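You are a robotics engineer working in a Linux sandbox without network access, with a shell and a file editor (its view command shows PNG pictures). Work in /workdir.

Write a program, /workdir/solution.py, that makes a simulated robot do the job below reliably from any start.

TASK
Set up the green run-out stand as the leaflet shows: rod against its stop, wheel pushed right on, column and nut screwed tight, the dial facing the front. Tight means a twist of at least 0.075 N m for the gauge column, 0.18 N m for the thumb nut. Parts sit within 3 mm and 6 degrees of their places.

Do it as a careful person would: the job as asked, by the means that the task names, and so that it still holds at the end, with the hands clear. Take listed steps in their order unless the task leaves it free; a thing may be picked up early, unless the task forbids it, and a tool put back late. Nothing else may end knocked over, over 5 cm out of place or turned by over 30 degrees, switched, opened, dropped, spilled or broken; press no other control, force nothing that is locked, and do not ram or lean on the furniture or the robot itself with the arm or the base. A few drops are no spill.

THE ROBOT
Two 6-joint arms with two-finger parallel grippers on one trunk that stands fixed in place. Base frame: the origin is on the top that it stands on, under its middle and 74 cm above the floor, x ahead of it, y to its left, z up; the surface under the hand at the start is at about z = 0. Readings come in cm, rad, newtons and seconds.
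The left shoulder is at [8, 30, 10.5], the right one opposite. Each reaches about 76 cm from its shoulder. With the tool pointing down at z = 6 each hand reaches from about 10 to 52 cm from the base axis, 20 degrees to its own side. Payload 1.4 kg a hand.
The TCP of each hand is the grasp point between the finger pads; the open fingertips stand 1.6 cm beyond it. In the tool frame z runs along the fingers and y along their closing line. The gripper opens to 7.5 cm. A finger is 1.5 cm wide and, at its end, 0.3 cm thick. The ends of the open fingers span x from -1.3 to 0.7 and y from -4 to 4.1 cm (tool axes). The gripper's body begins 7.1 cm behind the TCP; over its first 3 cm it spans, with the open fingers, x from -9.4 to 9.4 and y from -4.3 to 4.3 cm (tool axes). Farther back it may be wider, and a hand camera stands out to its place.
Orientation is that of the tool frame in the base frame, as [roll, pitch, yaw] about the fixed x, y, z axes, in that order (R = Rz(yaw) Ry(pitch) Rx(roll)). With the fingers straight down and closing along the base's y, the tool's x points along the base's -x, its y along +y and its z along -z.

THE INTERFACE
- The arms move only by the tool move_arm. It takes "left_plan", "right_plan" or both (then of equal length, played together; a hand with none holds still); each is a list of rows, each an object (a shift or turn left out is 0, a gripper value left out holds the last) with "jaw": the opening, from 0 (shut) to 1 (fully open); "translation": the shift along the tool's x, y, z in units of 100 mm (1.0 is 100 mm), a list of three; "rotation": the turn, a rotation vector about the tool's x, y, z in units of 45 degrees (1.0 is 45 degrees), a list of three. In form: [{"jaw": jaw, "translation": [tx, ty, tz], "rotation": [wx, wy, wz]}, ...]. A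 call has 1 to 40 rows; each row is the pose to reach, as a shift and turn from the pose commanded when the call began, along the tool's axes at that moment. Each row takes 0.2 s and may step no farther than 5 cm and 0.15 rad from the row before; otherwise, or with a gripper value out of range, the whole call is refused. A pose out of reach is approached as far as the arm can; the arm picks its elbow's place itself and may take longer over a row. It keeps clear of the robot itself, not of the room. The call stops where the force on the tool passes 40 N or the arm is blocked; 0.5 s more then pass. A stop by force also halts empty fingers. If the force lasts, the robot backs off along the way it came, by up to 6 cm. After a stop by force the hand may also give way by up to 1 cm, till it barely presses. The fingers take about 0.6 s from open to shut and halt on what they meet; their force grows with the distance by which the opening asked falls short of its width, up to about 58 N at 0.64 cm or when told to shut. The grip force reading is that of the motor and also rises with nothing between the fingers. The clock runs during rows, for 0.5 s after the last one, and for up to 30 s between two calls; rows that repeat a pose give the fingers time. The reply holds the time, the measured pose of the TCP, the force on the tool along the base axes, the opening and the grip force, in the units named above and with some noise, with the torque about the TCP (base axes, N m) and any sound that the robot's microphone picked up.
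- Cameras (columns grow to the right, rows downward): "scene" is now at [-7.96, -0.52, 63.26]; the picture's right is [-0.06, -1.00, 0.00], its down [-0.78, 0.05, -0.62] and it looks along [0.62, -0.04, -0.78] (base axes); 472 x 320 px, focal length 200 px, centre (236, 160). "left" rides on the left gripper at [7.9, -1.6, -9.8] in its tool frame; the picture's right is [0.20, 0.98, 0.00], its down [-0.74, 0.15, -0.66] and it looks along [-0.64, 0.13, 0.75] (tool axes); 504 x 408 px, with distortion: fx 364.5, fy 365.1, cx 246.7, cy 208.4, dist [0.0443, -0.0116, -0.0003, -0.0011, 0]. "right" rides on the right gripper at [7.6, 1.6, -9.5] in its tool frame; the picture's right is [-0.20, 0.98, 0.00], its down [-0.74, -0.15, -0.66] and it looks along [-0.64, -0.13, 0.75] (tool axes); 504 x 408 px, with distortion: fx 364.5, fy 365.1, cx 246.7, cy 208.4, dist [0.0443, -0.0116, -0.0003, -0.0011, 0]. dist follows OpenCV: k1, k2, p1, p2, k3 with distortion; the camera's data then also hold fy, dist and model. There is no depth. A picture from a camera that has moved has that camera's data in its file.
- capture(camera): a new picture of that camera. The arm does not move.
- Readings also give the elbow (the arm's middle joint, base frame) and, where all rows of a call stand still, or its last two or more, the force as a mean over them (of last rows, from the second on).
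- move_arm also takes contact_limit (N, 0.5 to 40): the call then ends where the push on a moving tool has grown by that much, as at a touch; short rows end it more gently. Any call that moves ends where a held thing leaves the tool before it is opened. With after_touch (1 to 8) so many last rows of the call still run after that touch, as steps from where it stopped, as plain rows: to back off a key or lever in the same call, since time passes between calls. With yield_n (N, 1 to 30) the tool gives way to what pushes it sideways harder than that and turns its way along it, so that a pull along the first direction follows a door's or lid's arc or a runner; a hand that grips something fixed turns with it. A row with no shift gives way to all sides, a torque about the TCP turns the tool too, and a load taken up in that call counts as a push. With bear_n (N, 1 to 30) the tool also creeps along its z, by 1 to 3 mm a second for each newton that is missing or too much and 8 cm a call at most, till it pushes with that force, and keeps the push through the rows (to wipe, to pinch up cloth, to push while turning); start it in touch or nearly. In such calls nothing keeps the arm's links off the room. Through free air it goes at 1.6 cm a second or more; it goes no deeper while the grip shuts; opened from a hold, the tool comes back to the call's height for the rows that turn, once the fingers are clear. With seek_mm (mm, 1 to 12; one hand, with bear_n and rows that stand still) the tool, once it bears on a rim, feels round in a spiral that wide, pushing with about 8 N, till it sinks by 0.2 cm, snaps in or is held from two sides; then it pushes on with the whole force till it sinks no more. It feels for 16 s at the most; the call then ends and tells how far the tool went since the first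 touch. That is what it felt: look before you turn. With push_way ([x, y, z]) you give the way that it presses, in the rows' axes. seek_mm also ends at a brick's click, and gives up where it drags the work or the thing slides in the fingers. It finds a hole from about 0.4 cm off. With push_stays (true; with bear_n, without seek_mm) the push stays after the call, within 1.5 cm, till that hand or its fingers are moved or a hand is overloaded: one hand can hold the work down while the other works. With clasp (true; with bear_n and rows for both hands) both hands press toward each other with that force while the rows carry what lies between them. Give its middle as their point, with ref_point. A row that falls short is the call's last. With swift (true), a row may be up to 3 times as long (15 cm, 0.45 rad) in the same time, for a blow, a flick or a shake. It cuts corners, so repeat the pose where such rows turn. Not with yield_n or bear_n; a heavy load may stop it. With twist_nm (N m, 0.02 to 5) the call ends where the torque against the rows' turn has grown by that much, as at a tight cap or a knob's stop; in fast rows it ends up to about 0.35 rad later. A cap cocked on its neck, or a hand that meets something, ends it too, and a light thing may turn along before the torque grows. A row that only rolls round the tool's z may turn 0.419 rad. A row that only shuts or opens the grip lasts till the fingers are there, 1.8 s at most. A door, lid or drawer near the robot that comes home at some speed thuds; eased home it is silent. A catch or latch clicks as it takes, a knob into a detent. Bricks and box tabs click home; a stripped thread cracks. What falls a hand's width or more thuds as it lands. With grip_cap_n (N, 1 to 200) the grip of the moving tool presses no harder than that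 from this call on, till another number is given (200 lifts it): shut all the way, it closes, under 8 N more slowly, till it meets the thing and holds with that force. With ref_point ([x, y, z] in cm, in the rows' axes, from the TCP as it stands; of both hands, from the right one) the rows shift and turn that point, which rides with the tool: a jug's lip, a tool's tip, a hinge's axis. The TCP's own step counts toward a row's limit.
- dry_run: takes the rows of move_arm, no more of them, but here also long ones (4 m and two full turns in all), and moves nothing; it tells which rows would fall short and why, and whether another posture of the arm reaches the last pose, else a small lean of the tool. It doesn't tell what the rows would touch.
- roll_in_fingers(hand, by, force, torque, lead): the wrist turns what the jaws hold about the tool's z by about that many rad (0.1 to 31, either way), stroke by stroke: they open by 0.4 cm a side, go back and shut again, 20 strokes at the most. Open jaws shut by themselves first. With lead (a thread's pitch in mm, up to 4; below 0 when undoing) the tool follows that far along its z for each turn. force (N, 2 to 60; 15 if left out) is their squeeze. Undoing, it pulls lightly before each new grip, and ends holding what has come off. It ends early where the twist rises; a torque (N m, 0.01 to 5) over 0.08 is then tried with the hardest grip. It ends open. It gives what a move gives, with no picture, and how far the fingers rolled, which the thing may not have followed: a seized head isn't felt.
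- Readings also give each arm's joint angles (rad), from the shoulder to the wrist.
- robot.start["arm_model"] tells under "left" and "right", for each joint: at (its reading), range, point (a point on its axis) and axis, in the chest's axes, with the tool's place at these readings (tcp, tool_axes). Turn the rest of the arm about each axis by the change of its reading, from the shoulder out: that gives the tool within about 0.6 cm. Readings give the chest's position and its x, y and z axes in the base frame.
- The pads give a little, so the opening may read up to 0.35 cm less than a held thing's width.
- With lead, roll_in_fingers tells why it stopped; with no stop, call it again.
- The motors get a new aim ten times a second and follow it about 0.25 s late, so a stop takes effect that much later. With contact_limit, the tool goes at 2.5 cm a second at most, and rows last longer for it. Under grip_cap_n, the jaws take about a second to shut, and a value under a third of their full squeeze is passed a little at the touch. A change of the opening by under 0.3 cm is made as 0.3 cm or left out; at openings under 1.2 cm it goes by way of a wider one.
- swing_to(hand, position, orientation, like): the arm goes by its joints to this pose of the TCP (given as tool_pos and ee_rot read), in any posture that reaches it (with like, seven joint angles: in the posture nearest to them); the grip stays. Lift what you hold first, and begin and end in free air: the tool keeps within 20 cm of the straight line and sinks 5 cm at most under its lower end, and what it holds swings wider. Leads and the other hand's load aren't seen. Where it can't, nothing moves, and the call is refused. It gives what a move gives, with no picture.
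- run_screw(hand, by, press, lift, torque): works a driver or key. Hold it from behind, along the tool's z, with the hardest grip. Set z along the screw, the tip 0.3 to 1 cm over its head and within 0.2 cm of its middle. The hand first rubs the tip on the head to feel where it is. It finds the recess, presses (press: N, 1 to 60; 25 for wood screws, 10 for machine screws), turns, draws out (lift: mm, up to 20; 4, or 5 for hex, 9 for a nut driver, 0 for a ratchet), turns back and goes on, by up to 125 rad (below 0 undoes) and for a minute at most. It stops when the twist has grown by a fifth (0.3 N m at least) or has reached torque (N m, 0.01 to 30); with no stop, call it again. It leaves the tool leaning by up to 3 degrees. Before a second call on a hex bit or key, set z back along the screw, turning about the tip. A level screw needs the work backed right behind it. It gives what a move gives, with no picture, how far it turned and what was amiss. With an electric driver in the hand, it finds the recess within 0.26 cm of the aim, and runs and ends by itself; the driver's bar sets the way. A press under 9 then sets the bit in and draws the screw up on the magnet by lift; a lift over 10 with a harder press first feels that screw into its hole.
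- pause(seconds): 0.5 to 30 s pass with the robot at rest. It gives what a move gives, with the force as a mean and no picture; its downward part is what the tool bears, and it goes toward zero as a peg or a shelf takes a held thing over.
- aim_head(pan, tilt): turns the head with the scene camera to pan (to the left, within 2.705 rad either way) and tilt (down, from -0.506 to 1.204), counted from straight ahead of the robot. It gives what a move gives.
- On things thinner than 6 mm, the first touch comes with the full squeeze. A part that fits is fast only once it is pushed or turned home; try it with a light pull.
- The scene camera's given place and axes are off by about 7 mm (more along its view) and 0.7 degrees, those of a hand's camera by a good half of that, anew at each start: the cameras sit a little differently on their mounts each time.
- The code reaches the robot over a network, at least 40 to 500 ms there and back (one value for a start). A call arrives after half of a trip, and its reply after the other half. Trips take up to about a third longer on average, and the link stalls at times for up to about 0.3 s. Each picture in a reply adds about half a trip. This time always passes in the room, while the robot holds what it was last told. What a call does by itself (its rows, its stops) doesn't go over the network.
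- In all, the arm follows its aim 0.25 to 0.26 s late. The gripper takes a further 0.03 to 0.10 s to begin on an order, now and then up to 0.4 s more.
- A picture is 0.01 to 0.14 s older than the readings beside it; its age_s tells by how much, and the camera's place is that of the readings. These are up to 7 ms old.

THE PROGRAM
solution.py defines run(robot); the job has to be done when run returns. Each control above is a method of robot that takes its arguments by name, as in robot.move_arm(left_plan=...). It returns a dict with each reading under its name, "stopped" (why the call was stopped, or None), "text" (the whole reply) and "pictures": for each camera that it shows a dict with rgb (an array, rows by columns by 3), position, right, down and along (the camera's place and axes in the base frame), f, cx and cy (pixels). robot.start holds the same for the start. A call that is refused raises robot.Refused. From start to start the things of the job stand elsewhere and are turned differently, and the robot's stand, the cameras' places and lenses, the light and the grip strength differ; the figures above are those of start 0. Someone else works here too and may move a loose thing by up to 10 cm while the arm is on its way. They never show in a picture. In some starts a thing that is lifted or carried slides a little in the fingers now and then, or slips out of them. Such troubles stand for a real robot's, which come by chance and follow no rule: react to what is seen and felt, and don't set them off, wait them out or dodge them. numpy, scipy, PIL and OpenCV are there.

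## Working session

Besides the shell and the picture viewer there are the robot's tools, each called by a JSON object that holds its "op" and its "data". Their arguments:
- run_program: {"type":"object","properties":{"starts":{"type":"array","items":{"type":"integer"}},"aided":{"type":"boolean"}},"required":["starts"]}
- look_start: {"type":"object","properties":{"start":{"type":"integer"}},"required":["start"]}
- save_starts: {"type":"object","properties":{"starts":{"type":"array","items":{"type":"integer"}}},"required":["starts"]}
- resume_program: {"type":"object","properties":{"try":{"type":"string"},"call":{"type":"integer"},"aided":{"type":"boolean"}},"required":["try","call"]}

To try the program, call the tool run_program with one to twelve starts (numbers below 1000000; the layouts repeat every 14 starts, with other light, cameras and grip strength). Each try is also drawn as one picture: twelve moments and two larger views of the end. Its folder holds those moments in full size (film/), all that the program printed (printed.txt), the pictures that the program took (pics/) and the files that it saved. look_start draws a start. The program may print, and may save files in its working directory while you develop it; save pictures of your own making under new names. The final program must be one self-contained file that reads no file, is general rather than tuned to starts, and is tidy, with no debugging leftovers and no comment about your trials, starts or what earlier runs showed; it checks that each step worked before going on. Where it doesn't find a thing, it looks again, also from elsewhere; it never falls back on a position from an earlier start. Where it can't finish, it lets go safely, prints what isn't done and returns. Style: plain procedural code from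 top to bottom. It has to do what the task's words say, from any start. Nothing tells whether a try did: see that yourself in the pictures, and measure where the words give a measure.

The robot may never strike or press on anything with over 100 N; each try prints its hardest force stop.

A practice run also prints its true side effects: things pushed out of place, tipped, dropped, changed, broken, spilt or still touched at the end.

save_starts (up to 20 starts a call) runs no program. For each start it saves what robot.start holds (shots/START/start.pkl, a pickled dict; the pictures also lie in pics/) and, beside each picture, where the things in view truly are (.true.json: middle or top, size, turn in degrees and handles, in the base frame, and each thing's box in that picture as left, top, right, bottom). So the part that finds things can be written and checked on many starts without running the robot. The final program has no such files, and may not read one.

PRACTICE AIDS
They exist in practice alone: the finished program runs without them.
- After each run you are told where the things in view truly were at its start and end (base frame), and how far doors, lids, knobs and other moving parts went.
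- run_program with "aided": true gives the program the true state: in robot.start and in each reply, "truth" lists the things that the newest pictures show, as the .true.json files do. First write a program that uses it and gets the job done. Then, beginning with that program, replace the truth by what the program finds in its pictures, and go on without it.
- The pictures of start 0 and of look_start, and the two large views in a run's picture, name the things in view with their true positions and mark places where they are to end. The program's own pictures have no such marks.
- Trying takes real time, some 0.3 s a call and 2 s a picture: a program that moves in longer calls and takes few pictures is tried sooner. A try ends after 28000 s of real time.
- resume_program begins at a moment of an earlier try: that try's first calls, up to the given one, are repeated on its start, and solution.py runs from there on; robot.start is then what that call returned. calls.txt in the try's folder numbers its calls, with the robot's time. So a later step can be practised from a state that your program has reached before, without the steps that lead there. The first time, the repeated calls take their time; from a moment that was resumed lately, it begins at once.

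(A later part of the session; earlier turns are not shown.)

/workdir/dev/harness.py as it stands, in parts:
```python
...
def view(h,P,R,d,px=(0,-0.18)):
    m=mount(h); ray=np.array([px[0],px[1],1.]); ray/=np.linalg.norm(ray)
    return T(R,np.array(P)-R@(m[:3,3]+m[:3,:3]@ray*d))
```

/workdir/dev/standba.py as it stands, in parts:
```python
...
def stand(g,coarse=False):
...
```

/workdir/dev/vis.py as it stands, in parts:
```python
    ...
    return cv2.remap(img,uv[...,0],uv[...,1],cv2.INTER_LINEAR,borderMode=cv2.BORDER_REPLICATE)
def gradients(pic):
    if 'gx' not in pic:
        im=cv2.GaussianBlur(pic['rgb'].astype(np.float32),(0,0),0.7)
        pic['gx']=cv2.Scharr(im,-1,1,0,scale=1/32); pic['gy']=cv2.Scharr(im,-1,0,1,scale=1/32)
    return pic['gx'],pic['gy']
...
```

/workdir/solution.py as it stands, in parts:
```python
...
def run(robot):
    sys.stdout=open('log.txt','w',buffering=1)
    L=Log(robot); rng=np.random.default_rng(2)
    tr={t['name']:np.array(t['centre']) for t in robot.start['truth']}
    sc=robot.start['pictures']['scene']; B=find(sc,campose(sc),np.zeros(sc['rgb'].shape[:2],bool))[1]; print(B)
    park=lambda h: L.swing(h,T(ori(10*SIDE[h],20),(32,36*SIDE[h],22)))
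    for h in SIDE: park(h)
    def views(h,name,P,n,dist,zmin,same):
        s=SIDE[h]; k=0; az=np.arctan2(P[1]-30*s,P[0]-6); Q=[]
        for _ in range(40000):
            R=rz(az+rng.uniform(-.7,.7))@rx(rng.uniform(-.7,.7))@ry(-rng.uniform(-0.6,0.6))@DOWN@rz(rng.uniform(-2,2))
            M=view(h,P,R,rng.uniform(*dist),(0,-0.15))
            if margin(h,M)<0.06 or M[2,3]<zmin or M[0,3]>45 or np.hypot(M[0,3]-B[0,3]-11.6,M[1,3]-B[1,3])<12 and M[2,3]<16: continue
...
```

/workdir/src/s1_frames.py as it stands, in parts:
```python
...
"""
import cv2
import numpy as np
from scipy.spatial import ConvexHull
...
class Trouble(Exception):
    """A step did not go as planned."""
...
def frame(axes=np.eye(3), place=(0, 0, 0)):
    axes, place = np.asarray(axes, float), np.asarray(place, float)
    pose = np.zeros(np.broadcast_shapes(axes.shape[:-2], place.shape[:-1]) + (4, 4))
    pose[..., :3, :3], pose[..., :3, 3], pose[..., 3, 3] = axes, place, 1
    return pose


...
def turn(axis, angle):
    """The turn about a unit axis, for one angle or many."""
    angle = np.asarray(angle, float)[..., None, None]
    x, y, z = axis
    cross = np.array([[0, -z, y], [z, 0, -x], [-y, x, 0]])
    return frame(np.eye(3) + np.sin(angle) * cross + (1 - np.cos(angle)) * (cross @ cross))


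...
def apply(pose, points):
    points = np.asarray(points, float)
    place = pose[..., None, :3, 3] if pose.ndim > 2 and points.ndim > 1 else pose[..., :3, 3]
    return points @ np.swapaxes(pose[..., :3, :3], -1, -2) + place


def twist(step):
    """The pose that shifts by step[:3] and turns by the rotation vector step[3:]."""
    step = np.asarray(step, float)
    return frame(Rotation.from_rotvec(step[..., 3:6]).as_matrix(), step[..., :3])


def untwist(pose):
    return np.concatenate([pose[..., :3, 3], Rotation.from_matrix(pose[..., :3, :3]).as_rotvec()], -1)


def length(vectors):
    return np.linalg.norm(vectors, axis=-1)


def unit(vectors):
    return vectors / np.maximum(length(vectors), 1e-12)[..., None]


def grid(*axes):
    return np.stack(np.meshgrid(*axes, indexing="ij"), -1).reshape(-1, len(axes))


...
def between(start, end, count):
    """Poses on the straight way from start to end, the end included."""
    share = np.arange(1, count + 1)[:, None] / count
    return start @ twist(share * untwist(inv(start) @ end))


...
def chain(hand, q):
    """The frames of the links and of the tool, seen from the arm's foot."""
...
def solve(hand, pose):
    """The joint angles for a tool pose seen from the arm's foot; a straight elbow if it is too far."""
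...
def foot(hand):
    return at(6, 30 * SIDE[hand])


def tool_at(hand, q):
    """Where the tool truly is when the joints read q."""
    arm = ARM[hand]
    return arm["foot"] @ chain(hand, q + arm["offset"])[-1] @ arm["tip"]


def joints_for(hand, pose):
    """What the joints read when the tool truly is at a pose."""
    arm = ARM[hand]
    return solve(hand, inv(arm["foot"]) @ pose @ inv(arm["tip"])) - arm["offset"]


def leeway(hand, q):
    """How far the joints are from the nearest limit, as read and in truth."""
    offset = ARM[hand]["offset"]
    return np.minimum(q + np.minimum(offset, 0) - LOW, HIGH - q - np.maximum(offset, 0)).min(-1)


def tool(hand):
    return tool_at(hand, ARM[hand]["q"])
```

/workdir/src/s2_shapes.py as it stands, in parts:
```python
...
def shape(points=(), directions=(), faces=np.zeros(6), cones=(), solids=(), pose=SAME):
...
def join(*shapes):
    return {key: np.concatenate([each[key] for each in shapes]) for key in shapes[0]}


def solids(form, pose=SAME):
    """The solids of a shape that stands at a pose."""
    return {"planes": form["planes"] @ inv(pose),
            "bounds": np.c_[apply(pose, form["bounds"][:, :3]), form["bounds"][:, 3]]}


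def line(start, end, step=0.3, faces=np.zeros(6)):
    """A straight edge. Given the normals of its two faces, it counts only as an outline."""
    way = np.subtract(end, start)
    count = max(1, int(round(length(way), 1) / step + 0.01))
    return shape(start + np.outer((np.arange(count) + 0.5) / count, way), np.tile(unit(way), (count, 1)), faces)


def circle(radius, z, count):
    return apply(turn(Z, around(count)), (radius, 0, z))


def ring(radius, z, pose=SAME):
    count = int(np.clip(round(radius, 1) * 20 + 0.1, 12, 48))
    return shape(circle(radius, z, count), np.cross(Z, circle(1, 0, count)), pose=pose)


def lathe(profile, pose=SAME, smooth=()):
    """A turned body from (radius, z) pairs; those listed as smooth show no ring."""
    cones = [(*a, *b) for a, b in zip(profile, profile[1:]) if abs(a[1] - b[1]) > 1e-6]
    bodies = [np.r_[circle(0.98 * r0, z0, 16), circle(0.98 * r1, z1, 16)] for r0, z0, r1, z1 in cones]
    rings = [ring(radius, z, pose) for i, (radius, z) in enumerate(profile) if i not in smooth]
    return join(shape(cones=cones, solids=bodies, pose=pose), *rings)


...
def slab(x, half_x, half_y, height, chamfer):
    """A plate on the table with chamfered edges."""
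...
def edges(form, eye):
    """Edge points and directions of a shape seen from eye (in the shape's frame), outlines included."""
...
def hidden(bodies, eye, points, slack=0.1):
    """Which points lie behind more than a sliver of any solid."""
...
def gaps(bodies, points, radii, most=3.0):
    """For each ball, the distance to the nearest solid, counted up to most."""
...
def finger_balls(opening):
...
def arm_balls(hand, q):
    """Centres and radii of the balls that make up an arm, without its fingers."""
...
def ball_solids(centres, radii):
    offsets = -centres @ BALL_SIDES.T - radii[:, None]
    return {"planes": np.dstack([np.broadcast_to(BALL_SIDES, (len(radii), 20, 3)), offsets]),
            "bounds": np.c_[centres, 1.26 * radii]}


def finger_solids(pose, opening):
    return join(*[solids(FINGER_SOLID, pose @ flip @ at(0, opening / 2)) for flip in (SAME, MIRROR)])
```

```bash
cd /workdir/src; cat > s3_parts.py <<'E'
# ---------------------------------------------------------------- the things

PLATE = 2.2
DOWEL = [(0.29, PLATE), (0.29, PLATE + 0.8), (0.17, PLATE + 0.92)]
STAND_OUTLINE = join(slab(4, 9, 16.5, PLATE, 0.2),
                     *[line((3.4 * a, 10 * b, PLATE), (3.4 * b, -10 * a, PLATE), 0.4) for a in (1, -1) for b in (1, -1)])
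STAND = join(STAND_OUTLINE,
             *[lathe(DOWEL, at(x, y), (1,)) for x in (-1.7, 1.7) for y in (-7, 7)],
             lathe([(1.02, PLATE), (1.02, PLATE + 1.53)], at(0, 13.35), (0,)),
             lathe([(0.36, PLATE), (0.36, PLATE + 1.12), (0.26, PLATE + 1.22)], at(7, 0), (1,)),
             lathe([(0.29, PLATE), (0.29, PLATE + 8.9), (0.17, PLATE + 9.1)], at(11.6, 0), (1,)),
             *[join(ring(0.73, 2.25, at(x, y)), shape(solids=[np.r_[circle(0.6, PLATE, 6), circle(0.6, 2.8, 6)]], pose=at(x, y)))
               for x in (-3.9, 11.9) for y in (-15.4, 15.4)])
MAST = lathe([(5.8, 0), (5.8, 5), (4.2, 9), (4.2, 60)])
ARM_PLATE = box(-4.5, 4.5, -10.5, 10.5, 0, 1.2)
BEHIND_STAND = box(16, 45, -45, 45, 0, 28)  # kept clear until the leaflet has been found

KIND = {"stand": {"form": STAND}, "leaflet": {"form": BEHIND_STAND}}
WHERE = {}  # the last known pose of every thing


E
cat > s4_vision.py <<'E'
# ---------------------------------------------------------------- pictures

RECENT = []  # the few shots whose filtered images are kept


def filtered(shot, key):
    """A shot's colour gradients (in units of its grain), edge directions or hue, saturation and value."""
    images = shot["images"]
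    if not images:
        RECENT.append(images)
        if len(RECENT) > 5:
            RECENT.pop(0).clear()
    if key not in images:
        if key == "gradient":
            smooth = cv2.GaussianBlur(shot["rgb"].astype(np.float32), (0, 0), 0.7)
            gx, gy = cv2.Scharr(smooth, -1, 1, 0, scale=1 / 32), cv2.Scharr(smooth, -1, 0, 1, scale=1 / 32)
            grain = max(float(np.median(length(gx[::4, ::4]))), 0.6)
            images[key] = gx / grain, gy / grain
        elif key == "hsv":
            smooth = cv2.GaussianBlur(shot["rgb"].astype(np.float32) / 255, (0, 0), 0.9)
            images[key] = cv2.split(cv2.cvtColor(smooth, cv2.COLOR_RGB2HSV))
        elif key == 0:
            gx, gy = filtered(shot, "gradient")
            xx, yy, xy = (np.einsum("ijk,ijk->ij", a, b) for a, b in ((gx, gx), (gy, gy), (gx, gy)))
            images[key] = np.dstack([xx - yy, 2 * xy]) / (xx + yy + 16)[..., None]
        else:
            images[key] = cv2.GaussianBlur(filtered(shot, 0), (0, 0), key)
    return images[key]


HUES = {"green": (125, 180, 0.27), "blue": (208, 255, 0.48), "red": (335, 8, 0.45), "orange": (8, 33, 0.45),
        "yellow": (34, 64, 0.4)}


def coloured(shot, colour):
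    """An image that is 1 where the shot has that colour."""
    hue, saturation, value = filtered(shot, "hsv")
    low, high, least = HUES[colour]
    return (((hue - low) % 360 < (high - low) % 360) & (saturation > least) & (value > 0.08)).astype(np.float32)


def project(shot, points):
    """Pixels of points given in the camera's frame."""
    depth = np.maximum(points[..., 2], 0.5)
    x, y = points[..., 0] / depth, points[..., 1] / depth
    k1, k2, p1, p2 = shot["dist"][:4]
    r2 = np.minimum(x * x + y * y, 2)
    radial = 1 + r2 * (k1 + k2 * r2)
    return np.stack([shot["f"] * (x * radial + 2 * p1 * x * y + p2 * (r2 + 2 * x * x)) + shot["cx"],
                     shot["fy"] * (y * radial + p1 * (r2 + 2 * y * y) + 2 * p2 * x * y) + shot["cy"]], -1)


def framed(shot, points):
    """Whether points given in the camera's frame fall inside the picture."""
    pixels = project(shot, points)
    return (points[..., 2] > 2) & (pixels > 3).all(-1) & (pixels < np.array(shot["rgb"].shape[1::-1]) - 4).all(-1)


def sample(image, pixels):
    pixels = pixels.astype(np.float32)
    return cv2.remap(image, pixels[..., 0], pixels[..., 1], cv2.INTER_LINEAR, borderMode=cv2.BORDER_REPLICATE)


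def furniture(without=()):
    """The solids of everything known but the arms."""
    feet = [ARM[hand]["foot"] for hand in SIDE]
    middle = (feet[0] @ at(-6, -30) + feet[1] @ at(-6, 30)) / 2
    return join(solids(MAST, at(*middle[:2, 3])), *[solids(ARM_PLATE, pose) for pose in feet],
                *[solids(KIND[name]["form"], pose) for name, pose in WHERE.items() if name not in without])


def screens(shot, without=()):
    """The solids that may hide things in a shot."""
    bodies = [furniture(without)]
    for hand, (q, opening) in shot["arms"].items():
        centres, radii = arm_balls(hand, q)
        pose = tool_at(hand, q)
        if hand == shot["hand"]:
            exact = shot["camera"] @ inv(ARM[hand]["mount"])
            centres, radii = apply(exact @ inv(pose), centres[:-CAMERA_BALLS]), radii[:-CAMERA_BALLS]
            pose = exact
        bodies += [ball_solids(centres, radii), finger_solids(pose, opening)]
    return join(*bodies)


def in_sight(shot, points, bodies):
    """Whether a shot shows these points of the room."""
    seen = framed(shot, apply(inv(shot["camera"]), points))
    seen[seen] = ~hidden(bodies, shot["camera"][:3, 3], points[seen])
    return seen


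def outline(shot, form, pose, bodies=None):
    """The edge points that show of a shape at a pose in the camera's frame, their pixels and normals."""
    eye = inv(pose)[:3, 3]
    points, directions = edges(form, eye)
    local = apply(pose, points)
    pixels = project(shot, local)
    along = project(shot, apply(pose, points + 0.01 * directions)) - pixels
    seen = framed(shot, local) & (length(along) > 0.002 * shot["f"] / np.maximum(local[:, 2], 1))
    ways = form["points"] - eye
    seen[:len(ways)] &= (ways * form["faces"][:, :3]).sum(1) * (ways * form["faces"][:, 3:]).sum(1) <= 0
    seen[seen] = ~hidden(form, eye, points[seen])
    if bodies is not None:
        seen[seen] = ~hidden(bodies, shot["camera"][:3, 3], apply(shot["camera"], local[seen]))
    return points[seen], pixels[seen], unit(along[seen])[:, ::-1] * (-1, 1)


def nearest_edges(shot, pixels, normals, reach):
    """How far along its normal the likeliest edge lies from each pixel, and how strong it is."""
    steps = np.arange(-reach - 1, reach + 1.1, 0.5)
    across = pixels[:, None] + steps[:, None] * normals[:, None]
    along = (normals[:, ::-1] * (1, -1))[:, None]
    gx, gy = (sum(sample(image, across + k * along) for k in (-1.5, 0, 1.5)) / 3 for image in filtered(shot, "gradient"))
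    nx, ny = normals[:, None, :1], normals[:, None, 1:]
    power = np.maximum(length(gx * nx + gy * ny) - length(gx * ny - gy * nx), 0)
    inner = power[:, 1:-1]
    score = ((inner >= power[:, :-2]) & (inner > power[:, 2:]) & (inner > 2)) * np.sqrt(inner)
    score = score * np.exp(-(steps[1:-1] / reach) ** 2)
    row, best = np.arange(len(pixels)), score.argmax(1)
    before, peak, after = (power[row, best + k] for k in range(3))
    offset = steps[best + 1] + 0.25 * (before - after) / np.minimum(before - 2 * peak + after, -1e-6)
    return offset, np.where(score[row, best] > 0, peak, 0)


def fit(terms, spread, reaches, x=None):
    """Adjust x, expected within spread of zero, till shapes lie on the edges of shots.

    A term is (shot, shape, function from x to the shape's pose in the camera, solids in the way).
    Gives x, its information matrix and, for each term, the edge points that fit and that should show.
    """
    prior = np.diag(1 / np.square(spread))
    x = np.zeros(len(prior)) if x is None else x
    for reach in reaches:
        rows, misses, trust, counts = [np.zeros((0, len(x)))], [[]], [[]], []
        for shot, form, place, bodies in terms:
            points, pixels, normals = outline(shot, form, place(x), bodies)
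            counts.append(len(points))
            if len(points):
                offset, strength = nearest_edges(shot, pixels, normals, reach)
                moved = project(shot, apply(np.array([place(x + step) for step in 1e-4 * np.eye(len(x))]), points))
                rows.append(((moved - pixels) * normals).sum(2).T / 1e-4)
                misses.append(np.where(strength > 0, -offset, 99))
                trust.append(np.minimum(strength / 8, 1))
        rows, misses, trust = (np.concatenate(each) for each in (rows, misses, trust))
        step = 0 * x
        for share in (2, 3, 4, 4, 5):
            weight = trust / (1 + ((misses + rows @ step) / max(reach / share, 0.5)) ** 2) ** 2 / max(reach / 3, 1) ** 2
            information = rows.T @ (rows * weight[:, None])
            step = -np.linalg.solve(information + prior, rows.T @ (weight * misses) + prior @ x)
        x = x + step
    good = [each.sum() for each in np.split(np.abs(misses + rows @ step) < 1, np.cumsum(counts)[:-1])]
    return x, information, np.array(good), np.array(counts)


def agreement(shot, form, pose, shifts, bodies=None, blur=0):
    """How well a shape's edges match a shot, for a pose in the camera's frame under many small shifts."""
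    points, _, normals = outline(shot, form, pose, bodies)
    count = len(points)
    if count < 8:
        return np.zeros(len(shifts)), 0
    points, normals = points[::count // 90 + 1], normals[::count // 90 + 1]
    found = sample(filtered(shot, blur), project(shot, (apply(pose, points) + shifts[:, None]).astype(np.float32)))
    wanted = np.c_[normals[:, 0] ** 2 - normals[:, 1] ** 2, 2 * normals[:, 0] * normals[:, 1]]
    return found.reshape(len(shifts), -1) @ wanted.ravel() / len(points), count


E
cat > s5_motion.py <<'E'
# ---------------------------------------------------------------- moving and looking

LINK = {}  # the robot


def read_pose(reply, hand):
    return frame(Rotation.from_euler("xyz", reply[hand + "_ee_rot"]).as_matrix(), reply[hand + "_tool_pos"])


def read_camera(picture):
    axes = np.array([picture["right"], picture["down"], picture["along"]]).T
    return frame(Rotation.from_matrix(axes).as_matrix(), picture["position"])


def take_in(reply):
    for hand, arm in ARM.items():
        arm.update(q=solve(hand, inv(foot(hand)) @ read_pose(reply, hand)), opening=reply[hand + "_grip_width"],
                   force=np.array(reply[hand + "_ft_force"]), torque=np.array(reply[hand + "_torque"]))
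        if arm["holds"]:
            WHERE[arm["holds"]] = tool(hand) @ arm["grip"]


def snap(hand):
    """A new shot from a hand's camera."""
    picture = LINK["robot"].capture(camera=hand)["pictures"][hand]
    ARM[hand]["q"] = solve(hand, inv(foot(hand)) @ read_camera(picture) @ inv(ARM[hand]["given mount"]))
    shot = {key: picture[key] for key in ("rgb", "f", "cx", "cy")}
    shot.update(fy=picture.get("fy", picture["f"]), dist=picture.get("dist", np.zeros(5)), hand=hand, images={},
                arms={name: (arm["q"], arm["opening"]) for name, arm in ARM.items()},
                camera=tool(hand) @ ARM[hand]["mount"])
    DEV.shot(shot)  #dev
    return shot


def drive(hand, path, jaw=None, pressing=False, **options):
    """Play joint angles as rows. Unless pressing, the next move starts from where the arm has got to."""
    arm = ARM[hand]
    for first in range(0, len(path), 40):
        part = np.array(path[first:first + 40])
        steps = untwist(inv(chain(hand, arm["aim"])[-1]) @ chain(hand, part)[-1])
        rows = [{"translation": (step[:3] / 10).tolist(), "rotation": (step[3:] / (np.pi / 4)).tolist()} for step in steps]
        if jaw is not None:
            rows = [dict(row, jaw=float(np.clip(jaw / OPEN, 0, 1))) for row in rows]
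        reply = LINK["robot"].move_arm(**{hand + "_plan": rows}, **options)
        take_in(reply)
        DEV.moved(hand, part, reply)  #dev
        arm["aim"] = part[-1]
        if reply["stopped"] or "out of reach" in reply["text"]:
            arm["aim"] = arm["q"]
            return reply
    if not pressing:
        arm["aim"] = arm["q"]
    return reply


def glide(hand, pose, step=1.5, rest=1, **options):
    """Move the tool in a straight line."""
    start = tool_at(hand, ARM[hand]["aim"])
    way = untwist(inv(start) @ pose)
    path = list(joints_for(hand, between(start, pose, int(max(length(way[:3]) / step, length(way[3:]) / 0.1)) + 1)))
    return drive(hand, path + path[-1:] * rest, **options)


def settle(hand, pose, within=0.03, **options):
    """Move the tool to a pose in free air and take out what the soft joints leave."""
    for _ in range(4):
        reply = glide(hand, pose, **options)
        miss = untwist(inv(pose) @ tool(hand))
        if reply["stopped"] or (length(miss[:3]) < within and length(miss[3:]) < within / 6):
            break
    return reply


def set_jaw(hand, opening, **options):
    return drive(hand, [ARM[hand]["aim"]] * 4, jaw=opening, pressing=True, **options)


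def clearance(hand, q, opening, bodies, load=np.zeros((0, 3)), shun=True):
    """The room left round an arm at joint angles q, with points of a load in the tool's frame.

    With shun, the other arm counts as it stands now.
    """
    q = np.atleast_2d(q)
    centres, radii = arm_balls(hand, q)
    small = np.r_[finger_balls(opening), np.c_[load, np.zeros(len(load))]]
    points = np.concatenate([centres[:, SHOULDER_BALLS:], apply(tool_at(hand, q), small[:, :3])], 1)
    sizes = np.r_[radii[SHOULDER_BALLS:] + 0.5, small[:, 3]]
    room = np.minimum(gaps(bodies, points, sizes), points[..., 2] - sizes).min(1)
    own = length(points[:, len(LINK_BALLS[2]):, None] - centres[:, None, :SHOULDER_BALLS])
    room = np.minimum(room, (own - sizes[len(LINK_BALLS[2]):, None] - radii[:SHOULDER_BALLS]).min((1, 2)))
    other = OTHER[hand]
    centres, radii = arm_balls(other, ARM[other]["q"])
    if shun:
        fingers = finger_balls(ARM[other]["opening"])[::3]
        centres, radii = np.r_[centres, apply(tool(other), fingers[:, :3])], np.r_[radii, fingers[:, 3] + 0.4]
    else:
        centres, radii = centres[:2], radii[:2]
    apart = np.sqrt(np.maximum((points ** 2).sum(2)[..., None] - 2 * points @ centres.T + (centres ** 2).sum(1), 0))
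    return np.minimum(room, (apart - sizes[:, None] - radii - 2).min((1, 2)))


def load_of(hand):
    name = ARM[hand]["holds"]
    return apply(ARM[hand]["grip"], KIND[name]["hull"]) if name else np.zeros((0, 3))


def joint_path(hand, stops, step):
    """Joint angles through some stops, so close that the tool moves by less than step between them."""
    path = []
    for start, end in zip(stops, stops[1:]):
        poses = chain(hand, np.linspace(start, end, 9))[-1]
        moves = untwist(inv(poses[:-1]) @ poses[1:])
        count = int(8 * max(length(moves[:, :3]).max(), 30 * length(moves[:, 3:]).max()) / step) + 1
        path += list(np.linspace(start, end, count + 1)[1:])
    return np.array(path)


def route(hand, goal):
    """Stops on a free way to some joint angles; it keeps high, as loose things may have been moved."""
    arm = ARM[hand]
    start, opening, load, bodies = arm["q"], arm["opening"], load_of(hand), furniture((arm["holds"],))
    ends = clearance(hand, [start, goal], opening, bodies, load)
    lowest = np.r_[load, [(0, 0, 1.6), (-9.4, 0, -6.5), (10, 0, -8.5)]]

    def cost(stops):
        path = np.concatenate([np.linspace(a, b, 7) for a, b in zip(stops, stops[1:])])
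        poses = tool_at(hand, path)
        low = np.maximum(11.5 - apply(poses, lowest)[..., 2].min(1), 0)
        return (length(np.diff(path, axis=0)) + 0.02 * length(np.diff(poses[:, :2, 3], axis=0)) * low[1:]).sum()

    def is_free(stops):
        path = joint_path(hand, stops, 2.0)
        away = np.minimum(*[length(path - end) * 5 + min(room, 1) - 0.15 for end, room in zip((start, goal), ends)])
        return (clearance(hand, path, opening, bodies, load) > np.minimum(away, 1.5)).all()

    def raised(q):
        lifts = [(0, -a, -b, 0, 0, 0) for a, b in ((0.15, 0), (0.3, 0), (0.1, 0.25), (0.3, 0.3))]
        return [[]] + [[np.clip(q + lift, LOW + 0.1, HIGH - 0.1)] for lift in lifts]

    ways = [[start, *a, *b, goal] for a in raised(start) for b in raised(goal)]
    for attempt in range(4):
        for stops in sorted(ways, key=cost):
            if is_free(stops):
                return stops
        ways = []
        for _ in range(30):
            share = np.sort(RANDOM.uniform(0, 1, (1 + attempt, 1)), 0)
            via = start + share * (goal - start) + RANDOM.normal((0, -0.3, -0.1, 0, 0, 0), 0.35, (1 + attempt, 6))
            ways.append([start, *raised(start)[RANDOM.integers(3)], *np.clip(via, LOW + 0.12, HIGH - 0.12),
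                         *raised(goal)[RANDOM.integers(3)], goal])
    return None


def travel(hand, goal, jaw=None):
    """Take an arm to some joint angles by a free way; whether there was one."""
    stops = route(hand, goal)
    if stops is None:
        DEV.say("no route", hand, goal)  #dev
        return False
    path = list(joint_path(hand, [ARM[hand]["aim"]] + stops[1:], 3.2 if ARM[hand]["holds"] else 4.0))
    reply = drive(hand, path + path[-1:], jaw=jaw)
    if reply["stopped"]:
        raise Trouble(f"the {hand} arm was stopped on its way: {reply['stopped']}")
    return True


def park(hand):
    """Draw an arm back to its own side, high above the table."""
    for swing in (0.0, -0.4, 0.4, -0.8):
        goal = np.array([swing, -0.35, 1.45, 1.3, np.pi / 2, 0])
        if length(goal - ARM[hand]["q"]) < 0.1 or (
                clearance(hand, goal, ARM[hand]["opening"], furniture((ARM[hand]["holds"],)), load_of(hand))[0] > 2
                and travel(hand, goal)):
            return


def viewpoints(hand, targets, near, far, count=600):
    """Random joint angles, within reach, from which the camera faces a target just past the fingertips."""
    targets = np.atleast_2d(targets)
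    targets = targets[RANDOM.integers(len(targets), size=count)]
    way = targets - ARM[hand]["foot"][:3, 3]
    swing, lean, pitch, spin = RANDOM.uniform((-0.8, -0.8, -0.7, -2), (0.8, 0.8, 0.9, 2), (count, 4)).T
    poses = turn(Z, np.arctan2(way[:, 1], way[:, 0]) + swing) @ turn(X, lean) @ turn(Y, -pitch) @ DOWN @ turn(Z, spin)
    spot = apply(ARM[hand]["mount"], RANDOM.uniform(near, far, (count, 1)) * unit(np.array([0, -0.27, 1])))
    poses[:, :3, 3] = targets - (poses[:, :3, :3] @ spot[..., None])[..., 0]
    q = joints_for(hand, poses)
    return q[leeway(hand, q) > 0.05]


def pretend(hand, q, shot, opening=None):
    """What a shot like this one would cover if it were taken at other joint angles."""
    arms = {name: (arm["q"], arm["opening"]) for name, arm in ARM.items()}
    arms[hand] = q, ARM[hand]["opening"] if opening is None else opening
    return dict(shot, hand=hand, arms=arms, camera=tool_at(hand, q) @ ARM[hand]["mount"])


E
cat > s6_calibrate.py <<'E'
# ---------------------------------------------------------------- calibration

# How far an arm's foot, joint zeros and tool may be from what the readings say.
ARM_SPREAD = np.array([2.5, 2.5, 1, 0.02, 0.02, 0.05, 0.05, 0.02, 0.02, 0.06, 0.06, 0.06, 0.5, 0.5, 0.5, 0.005, 0.005, 0.005])
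VIEW_SPREAD = np.array([0.05, 0.05, 0.05, 0.0015, 0.0015, 0.0015])


def begin(robot):
    LINK["robot"] = robot
    WHERE.clear()
    for hand in SIDE:
        mount = inv(read_pose(robot.start, hand)) @ read_camera(robot.start["pictures"][hand])
        ARM[hand] = {"given mount": mount, "mount": mount, "first foot": at(-30, 0) @ foot(hand), "views": [], "holds": None}
        set_errors(hand, np.zeros(len(ARM_SPREAD)))
    take_in(robot.start)
    for arm in ARM.values():
        arm["aim"] = arm["q"]


def set_errors(hand, errors):
    ARM[hand].update(errors=errors, foot=ARM[hand]["first foot"] @ twist(errors[:6]), offset=errors[6:12], tip=twist(errors[12:]))


def finger_outline(opening):
    """The edges of the fingers that the camera sees against the table."""
    outer = [(0.592, 0.279, 1.603), (0.61, 0.763, -1.207), (0.644, 2.191, -4.7)]
    inner = [(-0.442, 0.013, 1.6), (-1.754, 0.013, 0.163), (-4.943, 0.224, -3.399)]
    pairs = [*zip(outer, outer[1:]), ((0.582, 0.245, 1.6), (0.52, 0.035, 1.6))]
    if opening > 3.5:
        pairs += zip(inner, inner[1:])
    return join(*[line(*apply(flip @ at(0, opening / 2), [0.92 * a + 0.08 * b, 0.08 * a + 0.92 * b]), 0.25)
                  for a, b in np.array(pairs) for flip in (SAME, MIRROR)])


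def find_mount(hand, shots):
    """Find from its own fingers how the camera sits on the hand."""
    seen = inv(ARM[hand]["given mount"])
    forms = [finger_outline(shot["arms"][hand][1]) for shot in shots]
    shifts = grid(np.arange(-0.9, 0.91, 0.05), np.arange(-0.9, 0.91, 0.05), np.arange(-0.8, 0.81, 0.4))
    score = sum(agreement(shot, form, seen, shifts, blur=1.5)[0] for shot, form in zip(shots, forms))
    terms = [(shot, form, lambda x: twist(x) @ seen, None) for shot, form in zip(shots, forms)]
    x, _, good, counts = fit(terms, [0.3] * 3 + [0.006] * 3, (5, 4, 3, 2, 2), np.r_[shifts[score.argmax()], 0, 0, 0])
    DEV.say("mount", hand, x, good, counts)  #dev
    if good.sum() < 0.6 * counts.sum():
        raise Trouble(f"the {hand} camera does not show its fingers clearly")
    ARM[hand]["mount"] = inv(twist(x) @ seen)


def spot_stand(shots):
    """A rough pose of the stand from the green that the shots show on the table, and its score."""
    xs, ys = np.arange(-35, 40, 0.5), np.arange(-65, 65, 0.5)
    points = grid(xs, ys, [PLATE])
    votes = np.zeros((len(xs), len(ys)), np.float32)
    for shot in shots:
        pixels = project(shot, apply(inv(shot["camera"]), points)).reshape(len(xs), len(ys), 2)
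        seen = in_sight(shot, points, screens(shot, tuple(WHERE))).reshape(votes.shape)
        votes += (2 * sample(coloured(shot, "green"), pixels) - 1) * seen
    cells, best = grid(np.arange(-22, 22.1, 0.5), np.arange(-22, 22.1, 0.5), [0]), (0, None)
    for yaw in np.radians(np.arange(-30, 31, 3)):
        x, y, _ = apply(turn(Z, -yaw), cells).T
        pattern = np.select([(abs(x) < 3.5) & (abs(y) < 10), (abs(x - 4) < 8.6) & (abs(y) < 16),
                             (abs(x - 4) < 13) & (abs(y) < 20)], [-1, 1, -0.3]).reshape(89, 89)
        score = cv2.filter2D(np.clip(votes, -1, 1), -1, pattern.astype(np.float32), borderType=cv2.BORDER_CONSTANT)
        i, j = np.unravel_index(score.argmax(), score.shape)
        if score[i, j] > best[0]:
            best = score[i, j], at(xs[i], ys[j]) @ turn(Z, yaw)
    return best


def sight_stand(shot, rough):
    """Fix a shot's camera on the stand's edges and keep it for the calibration; whether that worked."""
    bodies = screens(shot, ("stand",))
    starts = [inv(shot["camera"])]
    if rough:
        found = spot_stand([shot])[1]
        starts += [] if found is None else [starts[0] @ found]
        green = dict(shot, images={}, rgb=np.repeat(150 * coloured(shot, "green")[..., None], 3, 2))
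        starts = [start @ twist(fit([(green, STAND_OUTLINE, lambda x: start @ twist(x), bodies)],
                                    [3] * 3 + [0.1] * 3, (20, 14, 10, 6, 4))[0]) for start in starts]
    for start in starts:
        x, information, good, counts = fit([(shot, STAND, lambda x: inv(twist(x)) @ start, bodies)],
                                           [1.5] * 3 + [0.05] * 3, (8, 5, 3, 2, 2))
        DEV.say("stand", shot["hand"], rough, good, counts, untwist(inv(shot["camera"]) @ inv(start) @ twist(x)))  #dev
        if good[0] > max(120, 0.72 * counts[0]):
            shot.update(camera=inv(start) @ twist(x), sighted=True)
            noise = np.linalg.inv(information + np.eye(6)) + np.diag(VIEW_SPREAD ** 2)
            ARM[shot["hand"]]["views"].append((shot["arms"][shot["hand"]][0], shot["camera"], np.linalg.inv(np.linalg.cholesky(noise))))
            return True
    return False


def calibrate(hand):
    """Fit an arm's errors to the places from which its camera has seen the stand."""
    arm = ARM[hand]
    q, cameras, scales = (np.array(each) for each in zip(*arm["views"]))

    def misses(errors):
        set_errors(hand, errors)
        return (scales @ untwist(inv(cameras) @ tool_at(hand, q) @ arm["mount"])[..., None])[..., 0]

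    errors = arm["errors"]
    for attempt in range(6):
        miss = misses(errors)
        weight = np.repeat(1 / (1 + (length(miss) / 6) ** 2 * (attempt > 2)), 6)
        rows = np.array([(misses(errors + step) - miss).ravel() / 1e-5 for step in 1e-5 * np.eye(len(errors))])
        errors = errors - np.linalg.solve(rows * weight @ rows.T + np.diag(ARM_SPREAD ** -2),
                                          rows @ (weight * miss.ravel()) + errors / ARM_SPREAD ** 2)
    set_errors(hand, errors)
    DEV.say("calibrated", hand, len(q), length(miss).round(1))  #dev


def renew(shots):
    """Give shots that did not show the stand their camera's place by the newest calibration."""
    for shot in shots:
        if not shot.get("sighted"):
            shot["camera"] = tool_at(shot["hand"], shot["arms"][shot["hand"]][0]) @ ARM[shot["hand"]]["mount"]


def find_stand():
    """Raise the arms, look round for the stand and make its frame the room's."""
    shots = []
    for hand, arm in ARM.items():
        up = np.array([arm["q"][0], 0.0, 1.3, 1.5, np.pi / 2, 0])
        drive(hand, list(joint_path(hand, [arm["q"], arm["q"] - (0, 0.25, 0, 0, 0, 0), up], 4.0)))
    for hand in SIDE:
        own = []
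        for swing, opening in ((0.2, OPEN), (0.8, 4.5), (0.5, 0)):
            travel(hand, np.array([swing, -0.3, 1.4, 1.5, np.pi / 2, 0]), jaw=opening)
            set_jaw(hand, opening)
            own.append(snap(hand))
        park(hand)
        find_mount(hand, own)
        shots += own
    for hand, swing in [(hand, swing) for swing in (-0.3, 1.2, -0.8) for hand in SIDE]:
        renew(shots)
        score, pose = spot_stand(shots)
        DEV.say("spot", score, pose)  #dev
        if score > 900:
            break
        if travel(hand, np.array([swing, -0.3, 1.4, 1.5, np.pi / 2, 0])):
            shots.append(snap(hand))
            park(hand)
    else:
        raise Trouble("the green stand is nowhere to be seen")
    for hand, arm in ARM.items():
        arm["first foot"] = inv(pose) @ arm["first foot"]
        set_errors(hand, arm["errors"])
    WHERE.update(stand=SAME, leaflet=SAME)
    renew(shots)
    return shots


def learn_arm(hand, shots):
    """Show the stand to an arm's camera from very different postures."""
    arm, tried = ARM[hand], []
    for shot in shots:
        if shot["hand"] == hand and sight_stand(shot, True):
            calibrate(hand)
            renew(shots)
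    for attempt in range(24):
        if len(arm["views"]) >= 12:
            return
        choices = viewpoints(hand, [(2, -6, 2), (2, 0, 2), (2, 6, 2)], 20, 50, 1500)
        choices = choices[tool_at(hand, choices)[:, 2, 3] > 15.5][:150]
        choices = choices[clearance(hand, choices, 0, furniture()) > 2.5]
        known = np.array([view[0] for view in arm["views"]] + tried + [arm["q"]])
        novelty = length((choices[:, None] - known) * (2, 2, 2, 2, 1.5, 0.6)).min(1)
        tried.append(choices[(novelty - 0.12 * length(choices - arm["q"])).argmax()])
        if travel(hand, tried[-1]):
            shots.append(snap(hand))
            if (len(arm["views"]) > 2 and sight_stand(shots[-1], False)) or sight_stand(shots[-1], True):
                calibrate(hand)
                renew(shots)
    if len(arm["views"]) < 6:
        raise Trouble(f"the {hand} camera cannot make out the stand")


def table_points():
    return grid(np.arange(-31, 33, 3.0), np.arange(-48, 49, 3.0), [1.0])


def covers(shot, points, bodies):
    """Whether a shot shows points of the table from near enough and steeply enough."""
    ways = shot["camera"][:3, 3] - points
    return (length(ways) < 52) & (unit(ways)[:, 2] > 0.5) & in_sight(shot, points, bodies)


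def sweep(hand, shots, points, most):
    """Take shots till an arm can add little to the points of the table that two of them show."""
    for _ in range(most):
        wanting = 2 - np.minimum(sum(covers(shot, points, screens(shot, ("leaflet",))) * 1 for shot in shots), 2)
        mine = length(points - ARM[hand]["foot"][:3, 3]) < length(points - ARM[OTHER[hand]]["foot"][:3, 3]) + 10
        wanting = wanting * mine
        if wanting.sum() < 10:
            return
        choices = viewpoints(hand, points[wanting > 0], 28, 45)
        choices = choices[tool_at(hand, choices)[:, 2, 3] > 15.5][:60]
        choices = choices[clearance(hand, choices, 0, furniture()) > 2.5]
        views = [pretend(hand, q, shots[0]) for q in choices]
        gains = np.array([wanting @ covers(view, points, screens(view, ("leaflet",))) for view in views])
        if gains.max(initial=0) < 10:
            return
        if travel(hand, choices[gains.argmax()]):
            shots.append(snap(hand))
            DEV.say("sweep", hand, gains.max(), wanting.sum())  #dev
            if sight_stand(shots[-1], False):
                calibrate(hand)
                renew(shots)


E
cat > s9_main.py <<'E'
def run(robot):
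    robot = DEV.start(robot, globals())  #dev
    begin(robot)
    shots = find_stand()
    for hand in SIDE:
        learn_arm(hand, shots)
        sweep(hand, shots, table_points(), 10)
        park(hand)
    DEV.keep("survey", shots=shots)  #dev
E
cat > ../dev/devtools.py <<'E'
import sys, os, pickle, time, numpy as np, cv2
np.set_printoptions(precision=3,suppress=True,linewidth=200)
G={}; S=dict(calls=0,t=0,pics=0,truth={},log=None)
def say(*a):
    print(f"[{S['calls']} {S['t']:.0f}s cpu{time.process_time():.0f}]",*[round(float(x),3) if isinstance(x,(float,np.floating)) else x for x in a],file=S['log'] or sys.stdout,flush=True)
class Proxy:
    def __init__(s,r): s._r=r; s.start=r.start; s.Refused=r.Refused; note(r.start)
    def __getattr__(s,k):
        f=getattr(s._r,k)
        def call(**kw):
            r=f(**kw); S['calls']+=1; note(r); return r
        return call
def note(r):
    S['t']=r.get('time',S['t']); S['reply']={k:v for k,v in r.items() if k!='pictures'}
    for t in r.get('truth') or []: S['truth'][t['name']]=t
    if r.get('truth'): S['now']=r['truth']
def start(robot,g):
    G.update(g); S['log']=open('log.txt','w'); return Proxy(robot)
def shot(s):
    S['pics']+=1; s['n']=S['calls']; s['truth']=S.get('now')
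    os.makedirs('shots',exist_ok=True)
    pickle.dump(({k:v for k,v in s.items() if k!='images'},dict(G['WHERE']),slim()),open(f"shots/{S['calls']:04d}.pkl",'wb'))
def slim(): return {h:{k:v for k,v in a.items() if k!='views'} for h,a in G['ARM'].items()}
def moved(h,path,r):
    A=G['ARM'][h]; t=G['tool'](h); m=G['untwist'](G['inv'](t)@G['tool_at'](h,path[-1])); extra=[l for l in r['text'].split('\n') if not l.startswith(('time','left_','right_','chest','head'))]
    say(' mv',h[0],len(path),t[:3,3].round(2),'lag',(t[:3,:3]@m[:3]).round(2),(t[:3,:3]@m[3:]),'F',A['force'],'T',A['torque'],'w',A['opening'],r[h+'_gripper_force'],r['stopped'] or '',*extra)
def keep(tag,**kw):
    for s in kw.get('shots',[]): s['images']={}
    pickle.dump(dict(kw,ARM=G['ARM'],WHERE=G['WHERE'],calls=S['calls'],truth=S['truth']),open(tag+'.pkl','wb')); say('kept',tag)
E
cat > ../build.py <<'E'
import glob,sys,re
src=''.join(open(f).read() for f in sorted(glob.glob('/workdir/src/s*.py')))
if 'final' in sys.argv:
    src=''.join(l for l in src.splitlines(True) if not l.rstrip().endswith('#dev'))
    assert 'DEV' not in src
else:
    src=src.replace('import cv2\n','import sys; sys.path.insert(0,"/workdir/dev"); import devtools as DEV\nimport cv2\n',1)
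open('/workdir/solution.py','w').write(src); compile(src,'solution.py','exec'); print(len(src.splitlines()),'lines')
E
cd ..; python build.py; python -c "import solution"
```

```text
935 lines
```

{"op": "run_program", "data": {"starts": [0], "aided": true}}

```text
start 0: the program ran to its end; ended at 277 s after 130 calls; force stops 0; side effects: none; picture: runs/007_start0/film.png
truly, at the start (base frame, cm): dowelled vee block middle [16.1, 18.8, 2.3], turned 64.0 degrees; dowelled vee block middle [27.0, 30.6, 2.3], turned 95.0 degrees; end stop middle [38.2, -38.0, 3.7], turned -84.0 degrees; test rod middle [44.4, 32.6, 3.2], turned -79.0 degrees; turning wheel middle [38.5, 27.4, 4.2], turned -79.0 degrees; height sleeve middle [47.4, -17.2, 2.5], turned -88.0 degrees; gauge arm middle [43.7, -28.8, 0.7], turned -90.0 degrees; dial gauge middle [40.0, -13.8, 3.2], turned -112.0 degrees; gauge column middle [16.2, -24.1, 0.9], turned -147.0 degrees; thumb nut middle [29.5, -28.2, 0.8], turned 48.0 degrees; cradle board middle [40.9, 31.9, 1.6], turned -79.0 degrees; gauge board middle [42.2, -37.6, 2.8], turned -84.0 degrees; leaflet middle [62.4, 2.1, 13.3], turned -90.0 degrees
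truly, at the end (base frame, cm): dowelled vee block middle [16.1, 18.8, 2.3], turned 64.0 degrees; dowelled vee block middle [27.0, 30.6, 2.3], turned 95.0 degrees; end stop middle [38.2, -38.0, 3.7], turned -84.0 degrees; test rod middle [44.4, 32.6, 3.2], turned -79.0 degrees; turning wheel middle [38.5, 27.4, 4.2], turned -79.0 degrees; height sleeve middle [47.4, -17.2, 2.5], turned -88.0 degrees; gauge arm middle [43.7, -28.8, 0.7], turned -90.0 degrees; dial gauge middle [40.0, -13.8, 3.2], turned -112.0 degrees; gauge column middle [16.2, -24.1, 0.9], turned -147.0 degrees; thumb nut middle [29.5, -28.2, 0.8], turned 48.0 degrees; gauge board middle [42.2, -37.6, 2.8], turned -84.0 degrees; cradle board middle [40.9, 31.9, 1.6], turned -79.0 degrees
```

```bash
cd /workdir; grep -v ' mv ' runs/007_start0/log.txt | cut -c1-150 | head -70; grep ' mv ' runs/007_start0/log.txt | cut -c1-200 | sed -n '1,14p'; grep -v ' mv ' runs/007_start0/log.txt | tail -8 | cut -c1-200
```

```text
[12 17s cpu1] mount left [ 0.013  0.144 -0.228 -0.002  0.001  0.   ] [85 84  6] [86 88 44]
[22 30s cpu1] mount right [ 0.197 -0.052  1.371 -0.005 -0.002  0.003] [84 86  9] [88 88 44]
[22 30s cpu1] spot 500.281 [[ 0.995 -0.105  0.     3.5  ]
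 [ 0.105  0.995  0.     7.   ]
 [ 0.     0.     1.     0.   ]
 [ 0.     0.     0.     1.   ]]
[25 34s cpu1] spot 500.281 [[ 0.995 -0.105  0.     3.5  ]
 [ 0.105  0.995  0.     7.   ]
 [ 0.     0.     1.     0.   ]
 [ 0.     0.     0.     1.   ]]
[28 38s cpu1] spot 500.281 [[ 0.995 -0.105  0.     3.5  ]
 [ 0.105  0.995  0.     7.   ]
 [ 0.     0.     1.     0.   ]
 [ 0.     0.     0.     1.   ]]
[31 45s cpu2] spot 675.423 [[ 0.966  0.259  0.    -1.5  ]
 [-0.259  0.966  0.     0.5  ]
 [ 0.     0.     1.     0.   ]
 [ 0.     0.     0.     1.   ]]
[34 52s cpu2] spot 976.897 [[ 0.914  0.407  0.     0.5  ]
 [-0.407  0.914  0.     2.   ]
 [ 0.     0.     1.     0.   ]
 [ 0.     0.     0.     1.   ]]
[34 52s cpu2] stand left True [8] [25] [-0.01   0.038  0.035 -0.005 -0.002 -0.001]
[34 52s cpu2] stand left True [0] [0] [  4.738 -11.43  -36.217  -0.006   0.049  -0.016]
[34 52s cpu2] stand left True [106] [261] [ 5.774 -0.661  2.652 -0.066 -0.243  0.202]
[34 52s cpu2] stand left True [171] [275] [15.701  3.893  2.039  0.002 -0.365  0.113]
[34 52s cpu3] stand left True [28] [165] [-0.41   2.039  0.289 -0.    -0.048  0.076]
[34 52s cpu3] stand left True [9] [49] [-46.027 -17.866 -39.511   0.008  -0.055   0.018]
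[34 52s cpu3] stand left True [0] [0] [0. 0. 0. 0. 0. 0.]
[34 52s cpu3] stand left True [44] [194] [ -2.656 -19.705 -60.825   0.003  -0.041   0.003]
[34 52s cpu3] stand left True [204] [329] [14.996 -1.966 -3.783 -0.051 -0.38   0.137]
[34 52s cpu3] stand left True [204] [329] [15.029 -1.973 -3.783 -0.051 -0.38   0.137]
[36 56s cpu3] stand left True [72] [450] [12.639  8.217 -0.877  0.115 -0.214 -0.107]
[36 56s cpu3] stand left True [408] [489] [ 7.821 17.242  3.934  0.319 -0.216  0.09 ]
[36 56s cpu3] calibrated left 1 [0.6]
[38 61s cpu3] stand left True [75] [500] [-2.775  7.03  -0.211  0.162  0.077  0.046]
[38 61s cpu3] stand left True [35] [318] [10.168  9.066 -0.524  0.377 -0.293  0.176]
[40 67s cpu3] stand left True [246] [266] [-1.685  2.525  1.363  0.084  0.007  0.052]
[40 67s cpu3] calibrated left 2 [0.9 0.8]
[42 70s cpu4] stand left True [179] [537] [ 1.116 -2.909 -0.794 -0.094  0.    -0.063]
[42 70s cpu4] stand left True [158] [533] [ 1.053 -4.122 -0.67  -0.132  0.002 -0.066]
[44 76s cpu4] stand left True [165] [407] [-2.022  1.27   1.363  0.047  0.091  0.003]
[44 76s cpu4] stand left True [351] [416] [-0.39  -0.613 -0.083  0.     0.042  0.01 ]
[44 76s cpu4] calibrated left 3 [5.7 1.3 2.5]
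[46 78s cpu4] stand left False [400] [443] [-0.195 -0.317 -0.427 -0.008  0.007  0.   ]
[46 78s cpu4] calibrated left 4 [5.8 1.9 3.1 2.4]
[48 82s cpu4] stand left False [398] [470] [-0.042 -0.133  0.049 -0.002  0.007  0.003]
[48 82s cpu4] calibrated left 5 [7.6 1.1 2.4 2.2 1.6]
[50 86s cpu4] stand left False [166] [468] [-2.176  1.567 -0.94   0.035  0.035  0.018]
[50 86s cpu4] stand left True [404] [452] [ 0.028  0.63  -0.175  0.03  -0.01  -0.027]
[50 86s cpu4] calibrated left 6 [ 6.7  1.6  3.6  3.8  1.7 18.3]
[52 94s cpu5] stand left False [410] [457] [-0.214 -0.051  0.311 -0.006  0.002  0.01 ]
[52 94s cpu5] calibrated left 7 [ 7.6  1.   4.1  3.2  1.4 19.1  5.2]
[54 97s cpu5] stand left False [409] [481] [-0.55   0.179  0.176 -0.002  0.012  0.01 ]
[54 97s cpu5] calibrated left 8 [ 8.7  1.9  5.1  3.9  0.9 18.3  4.6  2.9]
[56 100s cpu5] stand left False [413] [470] [-0.011  0.024  0.021 -0.001  0.    -0.004]
[56 100s cpu5] calibrated left 9 [ 8.7  1.8  5.2  4.1  0.9 18.   4.8  2.9  1.6]
[58 106s cpu5] stand left False [340] [399] [ 0.203 -0.229  0.315 -0.001  0.002  0.003]
[58 106s cpu5] calibrated left 10 [ 9.1  2.4  4.2  2.9  1.1 19.9  4.6  3.7  2.   4.2]
[60 109s cpu5] stand left False [159] [558] [-1.284 -0.511 -0.973 -0.019  0.019  0.035]
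[60 109s cpu5] stand left True [460] [553] [ 0.234  0.036 -0.021 -0.008 -0.016 -0.023]
[60 109s cpu5] calibrated left 11 [ 8.1  2.2  5.4  4.3  0.8 18.2  5.   3.4  1.6  5.9 13.8]
[62 115s cpu5] stand left False [134] [511] [-0.267 -0.907 -1.16  -0.033  0.003 -0.028]
[62 115s cpu5] stand left True [101] [492] [ 2.143  0.771  1.743  0.047 -0.033 -0.053]
[62 115s cpu5] stand left True [181] [550] [ 4.162 -0.866  0.119 -0.039 -0.013 -0.056]
[64 118s cpu6] stand left False [120] [372] [ 0.871 -0.254  0.281 -0.009 -0.018 -0.007]
[64 118s cpu6] stand left True [229] [366] [-1.28  -0.412  1.139 -0.018  0.011  0.009]
[64 118s cpu6] stand left True [229] [366] [-1.28  -0.409  1.139 -0.018  0.011  0.009]
[66 124s cpu6] stand left False [326] [362] [ 0.069  0.023  0.171  0.     0.003 -0.001]
[66 124s cpu6] calibrated left 12 [ 8.8  2.5  4.4  3.5  1.1 19.5  4.6  4.1  1.8  4.4 14.9  2.6]
[1 2s cpu0]  mv l 5 [ 3.97 29.9  24.99] lag [-0.06 -0.05  0.13] [-0.001  0.     0.003] F [4.  0.6 3.5] T [-0.01  0.07 -0.05] w 7.5 0.1  left joints allow a turn about the tool's z of: [2.094, -2.094]
[2 3s cpu0]  mv r 4 [  3.83 -29.88  25.12] lag [ 0.08  0.09 -0.  ] [-0.002  0.002  0.003] F [-2.3  0.7 -2.5] T [ 0.05 -0.01 -0.02] w 7.5 0.1  right joints allow a turn about the tool's z of: [2.094, -
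[3 5s cpu0]  mv l 4 [-2.5  25.58 29.46] lag [-0.01  0.06 -0.14] [0.002 0.004 0.   ] F [ 1.7 -0.1  0.7] T [-0.03 -0.03 -0.07] w 7.5 0.2  left joints allow a turn about the tool's z of: [2.269, -2.269]
[4 7s cpu0]  mv l 4 [-2.5  25.58 29.46] lag [0. 0. 0.] [0. 0. 0.] F [0.7 0.7 1.2] T [ 0.   -0.03  0.  ] w 7.5 0.1  left joints allow a turn about the tool's z of: [2.269, -2.269]
[6 9s cpu0]  mv l 6 [-8.86 14.27 29.29] lag [ 0.14 -0.    0.03] [-0.004 -0.011 -0.002] F [ 0.4  2.2 -2.2] T [ 0.04  0.01 -0.04] w 4.5 0.0  left joints allow a turn about the tool's z of: [2.269, -2.26
[7 11s cpu0]  mv l 4 [-8.85 14.28 29.29] lag [-0.01 -0.01 -0.  ] [-0. -0. -0.] F [ 0.2  0.3 -1.4] T [ 0.01 -0.01 -0.02] w 4.5 0.1  left joints allow a turn about the tool's z of: [2.269, -2.269]
[9 13s cpu0]  mv l 4 [-4.66 19.42 29.37] lag [-0.1   0.07 -0.05] [-0.002  0.005 -0.005] F [-1.2 -1.  -1.4] T [ 0.   -0.01  0.01] w 0.0 36.2  left joints allow a turn about the tool's z of: [2.269, -2.
[10 14s cpu0]  mv l 4 [-4.66 19.41 29.37] lag [-0.    0.01 -0.  ] [-0.001 -0.     0.   ] F [-0.9 -1.7 -0.7] T [-0.03  0.01  0.01] w 0.0 36.3  left joints allow a turn about the tool's z of: [2.269, -2
[12 17s cpu0]  mv l 5 [ 1.07 30.04 31.09] lag [-0.02 -0.04 -0.02] [0.003 0.    0.002] F [ 2.  -1.1  4.2] T [-0.01  0.13  0.05] w 0.0 35.6  left joints allow a turn about the tool's z of: [2.269, -2.26
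[13 18s cpu1]  mv r 4 [ -2.45 -25.63  29.3 ] lag [-0.06 -0.01  0.02] [ 0.002 -0.003  0.   ] F [-0.3  0.7  0.6] T [-0.01  0.08 -0.07] w 7.5 0.1  right joints allow a turn about the tool's z of: [2.269,
[14 20s cpu1]  mv r 4 [ -2.46 -25.6   29.27] lag [ 0.01 -0.03  0.03] [ 0.    -0.    -0.002] F [ 0.6 -0.3  2.2] T [ 0.    0.02 -0.02] w 7.5 0.0  right joints allow a turn about the tool's z of: [2.269,
[16 22s cpu1]  mv r 6 [ -8.69 -14.15  29.41] lag [-0.03 -0.12 -0.09] [-0.006  0.002  0.004] F [-0.1  0.2  2.5] T [ 0.02 -0.01 -0.04] w 4.5 0.1  right joints allow a turn about the tool's z of: [2.269,
[17 24s cpu1]  mv r 4 [ -8.71 -14.13  29.33] lag [ 0.02 -0.02  0.08] [ 0.004 -0.002  0.   ] F [0.5 1.  2.5] T [ 0.02  0.05 -0.02] w 4.5 0.1  right joints allow a turn about the tool's z of: [2.269, -2
[19 26s cpu1]  mv r 4 [ -4.9  -19.49  29.23] lag [0.14 0.   0.09] [ 0.008 -0.002 -0.015] F [-2.7 -0.8 -6.1] T [ 0.04 -0.03  0.03] w 0.0 42.9  right joints allow a turn about the tool's z of: [2.269, -
[125 264s cpu15] sweep right 33 279
[125 264s cpu15] stand right False [94] [99] [ 0.091  0.032 -0.002  0.003 -0.003 -0.004]
[127 269s cpu15] sweep right 20 247
[127 269s cpu16] stand right False [0] [0] [ 0.  0. -0.  0.  0.  0.]
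[129 272s cpu16] sweep right 11 228
[129 272s cpu16] stand right False [396] [439] [-0.021 -0.114  0.035  0.003  0.006 -0.002]
[129 272s cpu16] calibrated right 13 [ 3.9  2.5  5.7  5.1  5.6  2.9  4.1  1.8 23.1  4.1  2.8 13.2  3. ]
[130 277s cpu16] kept survey
```

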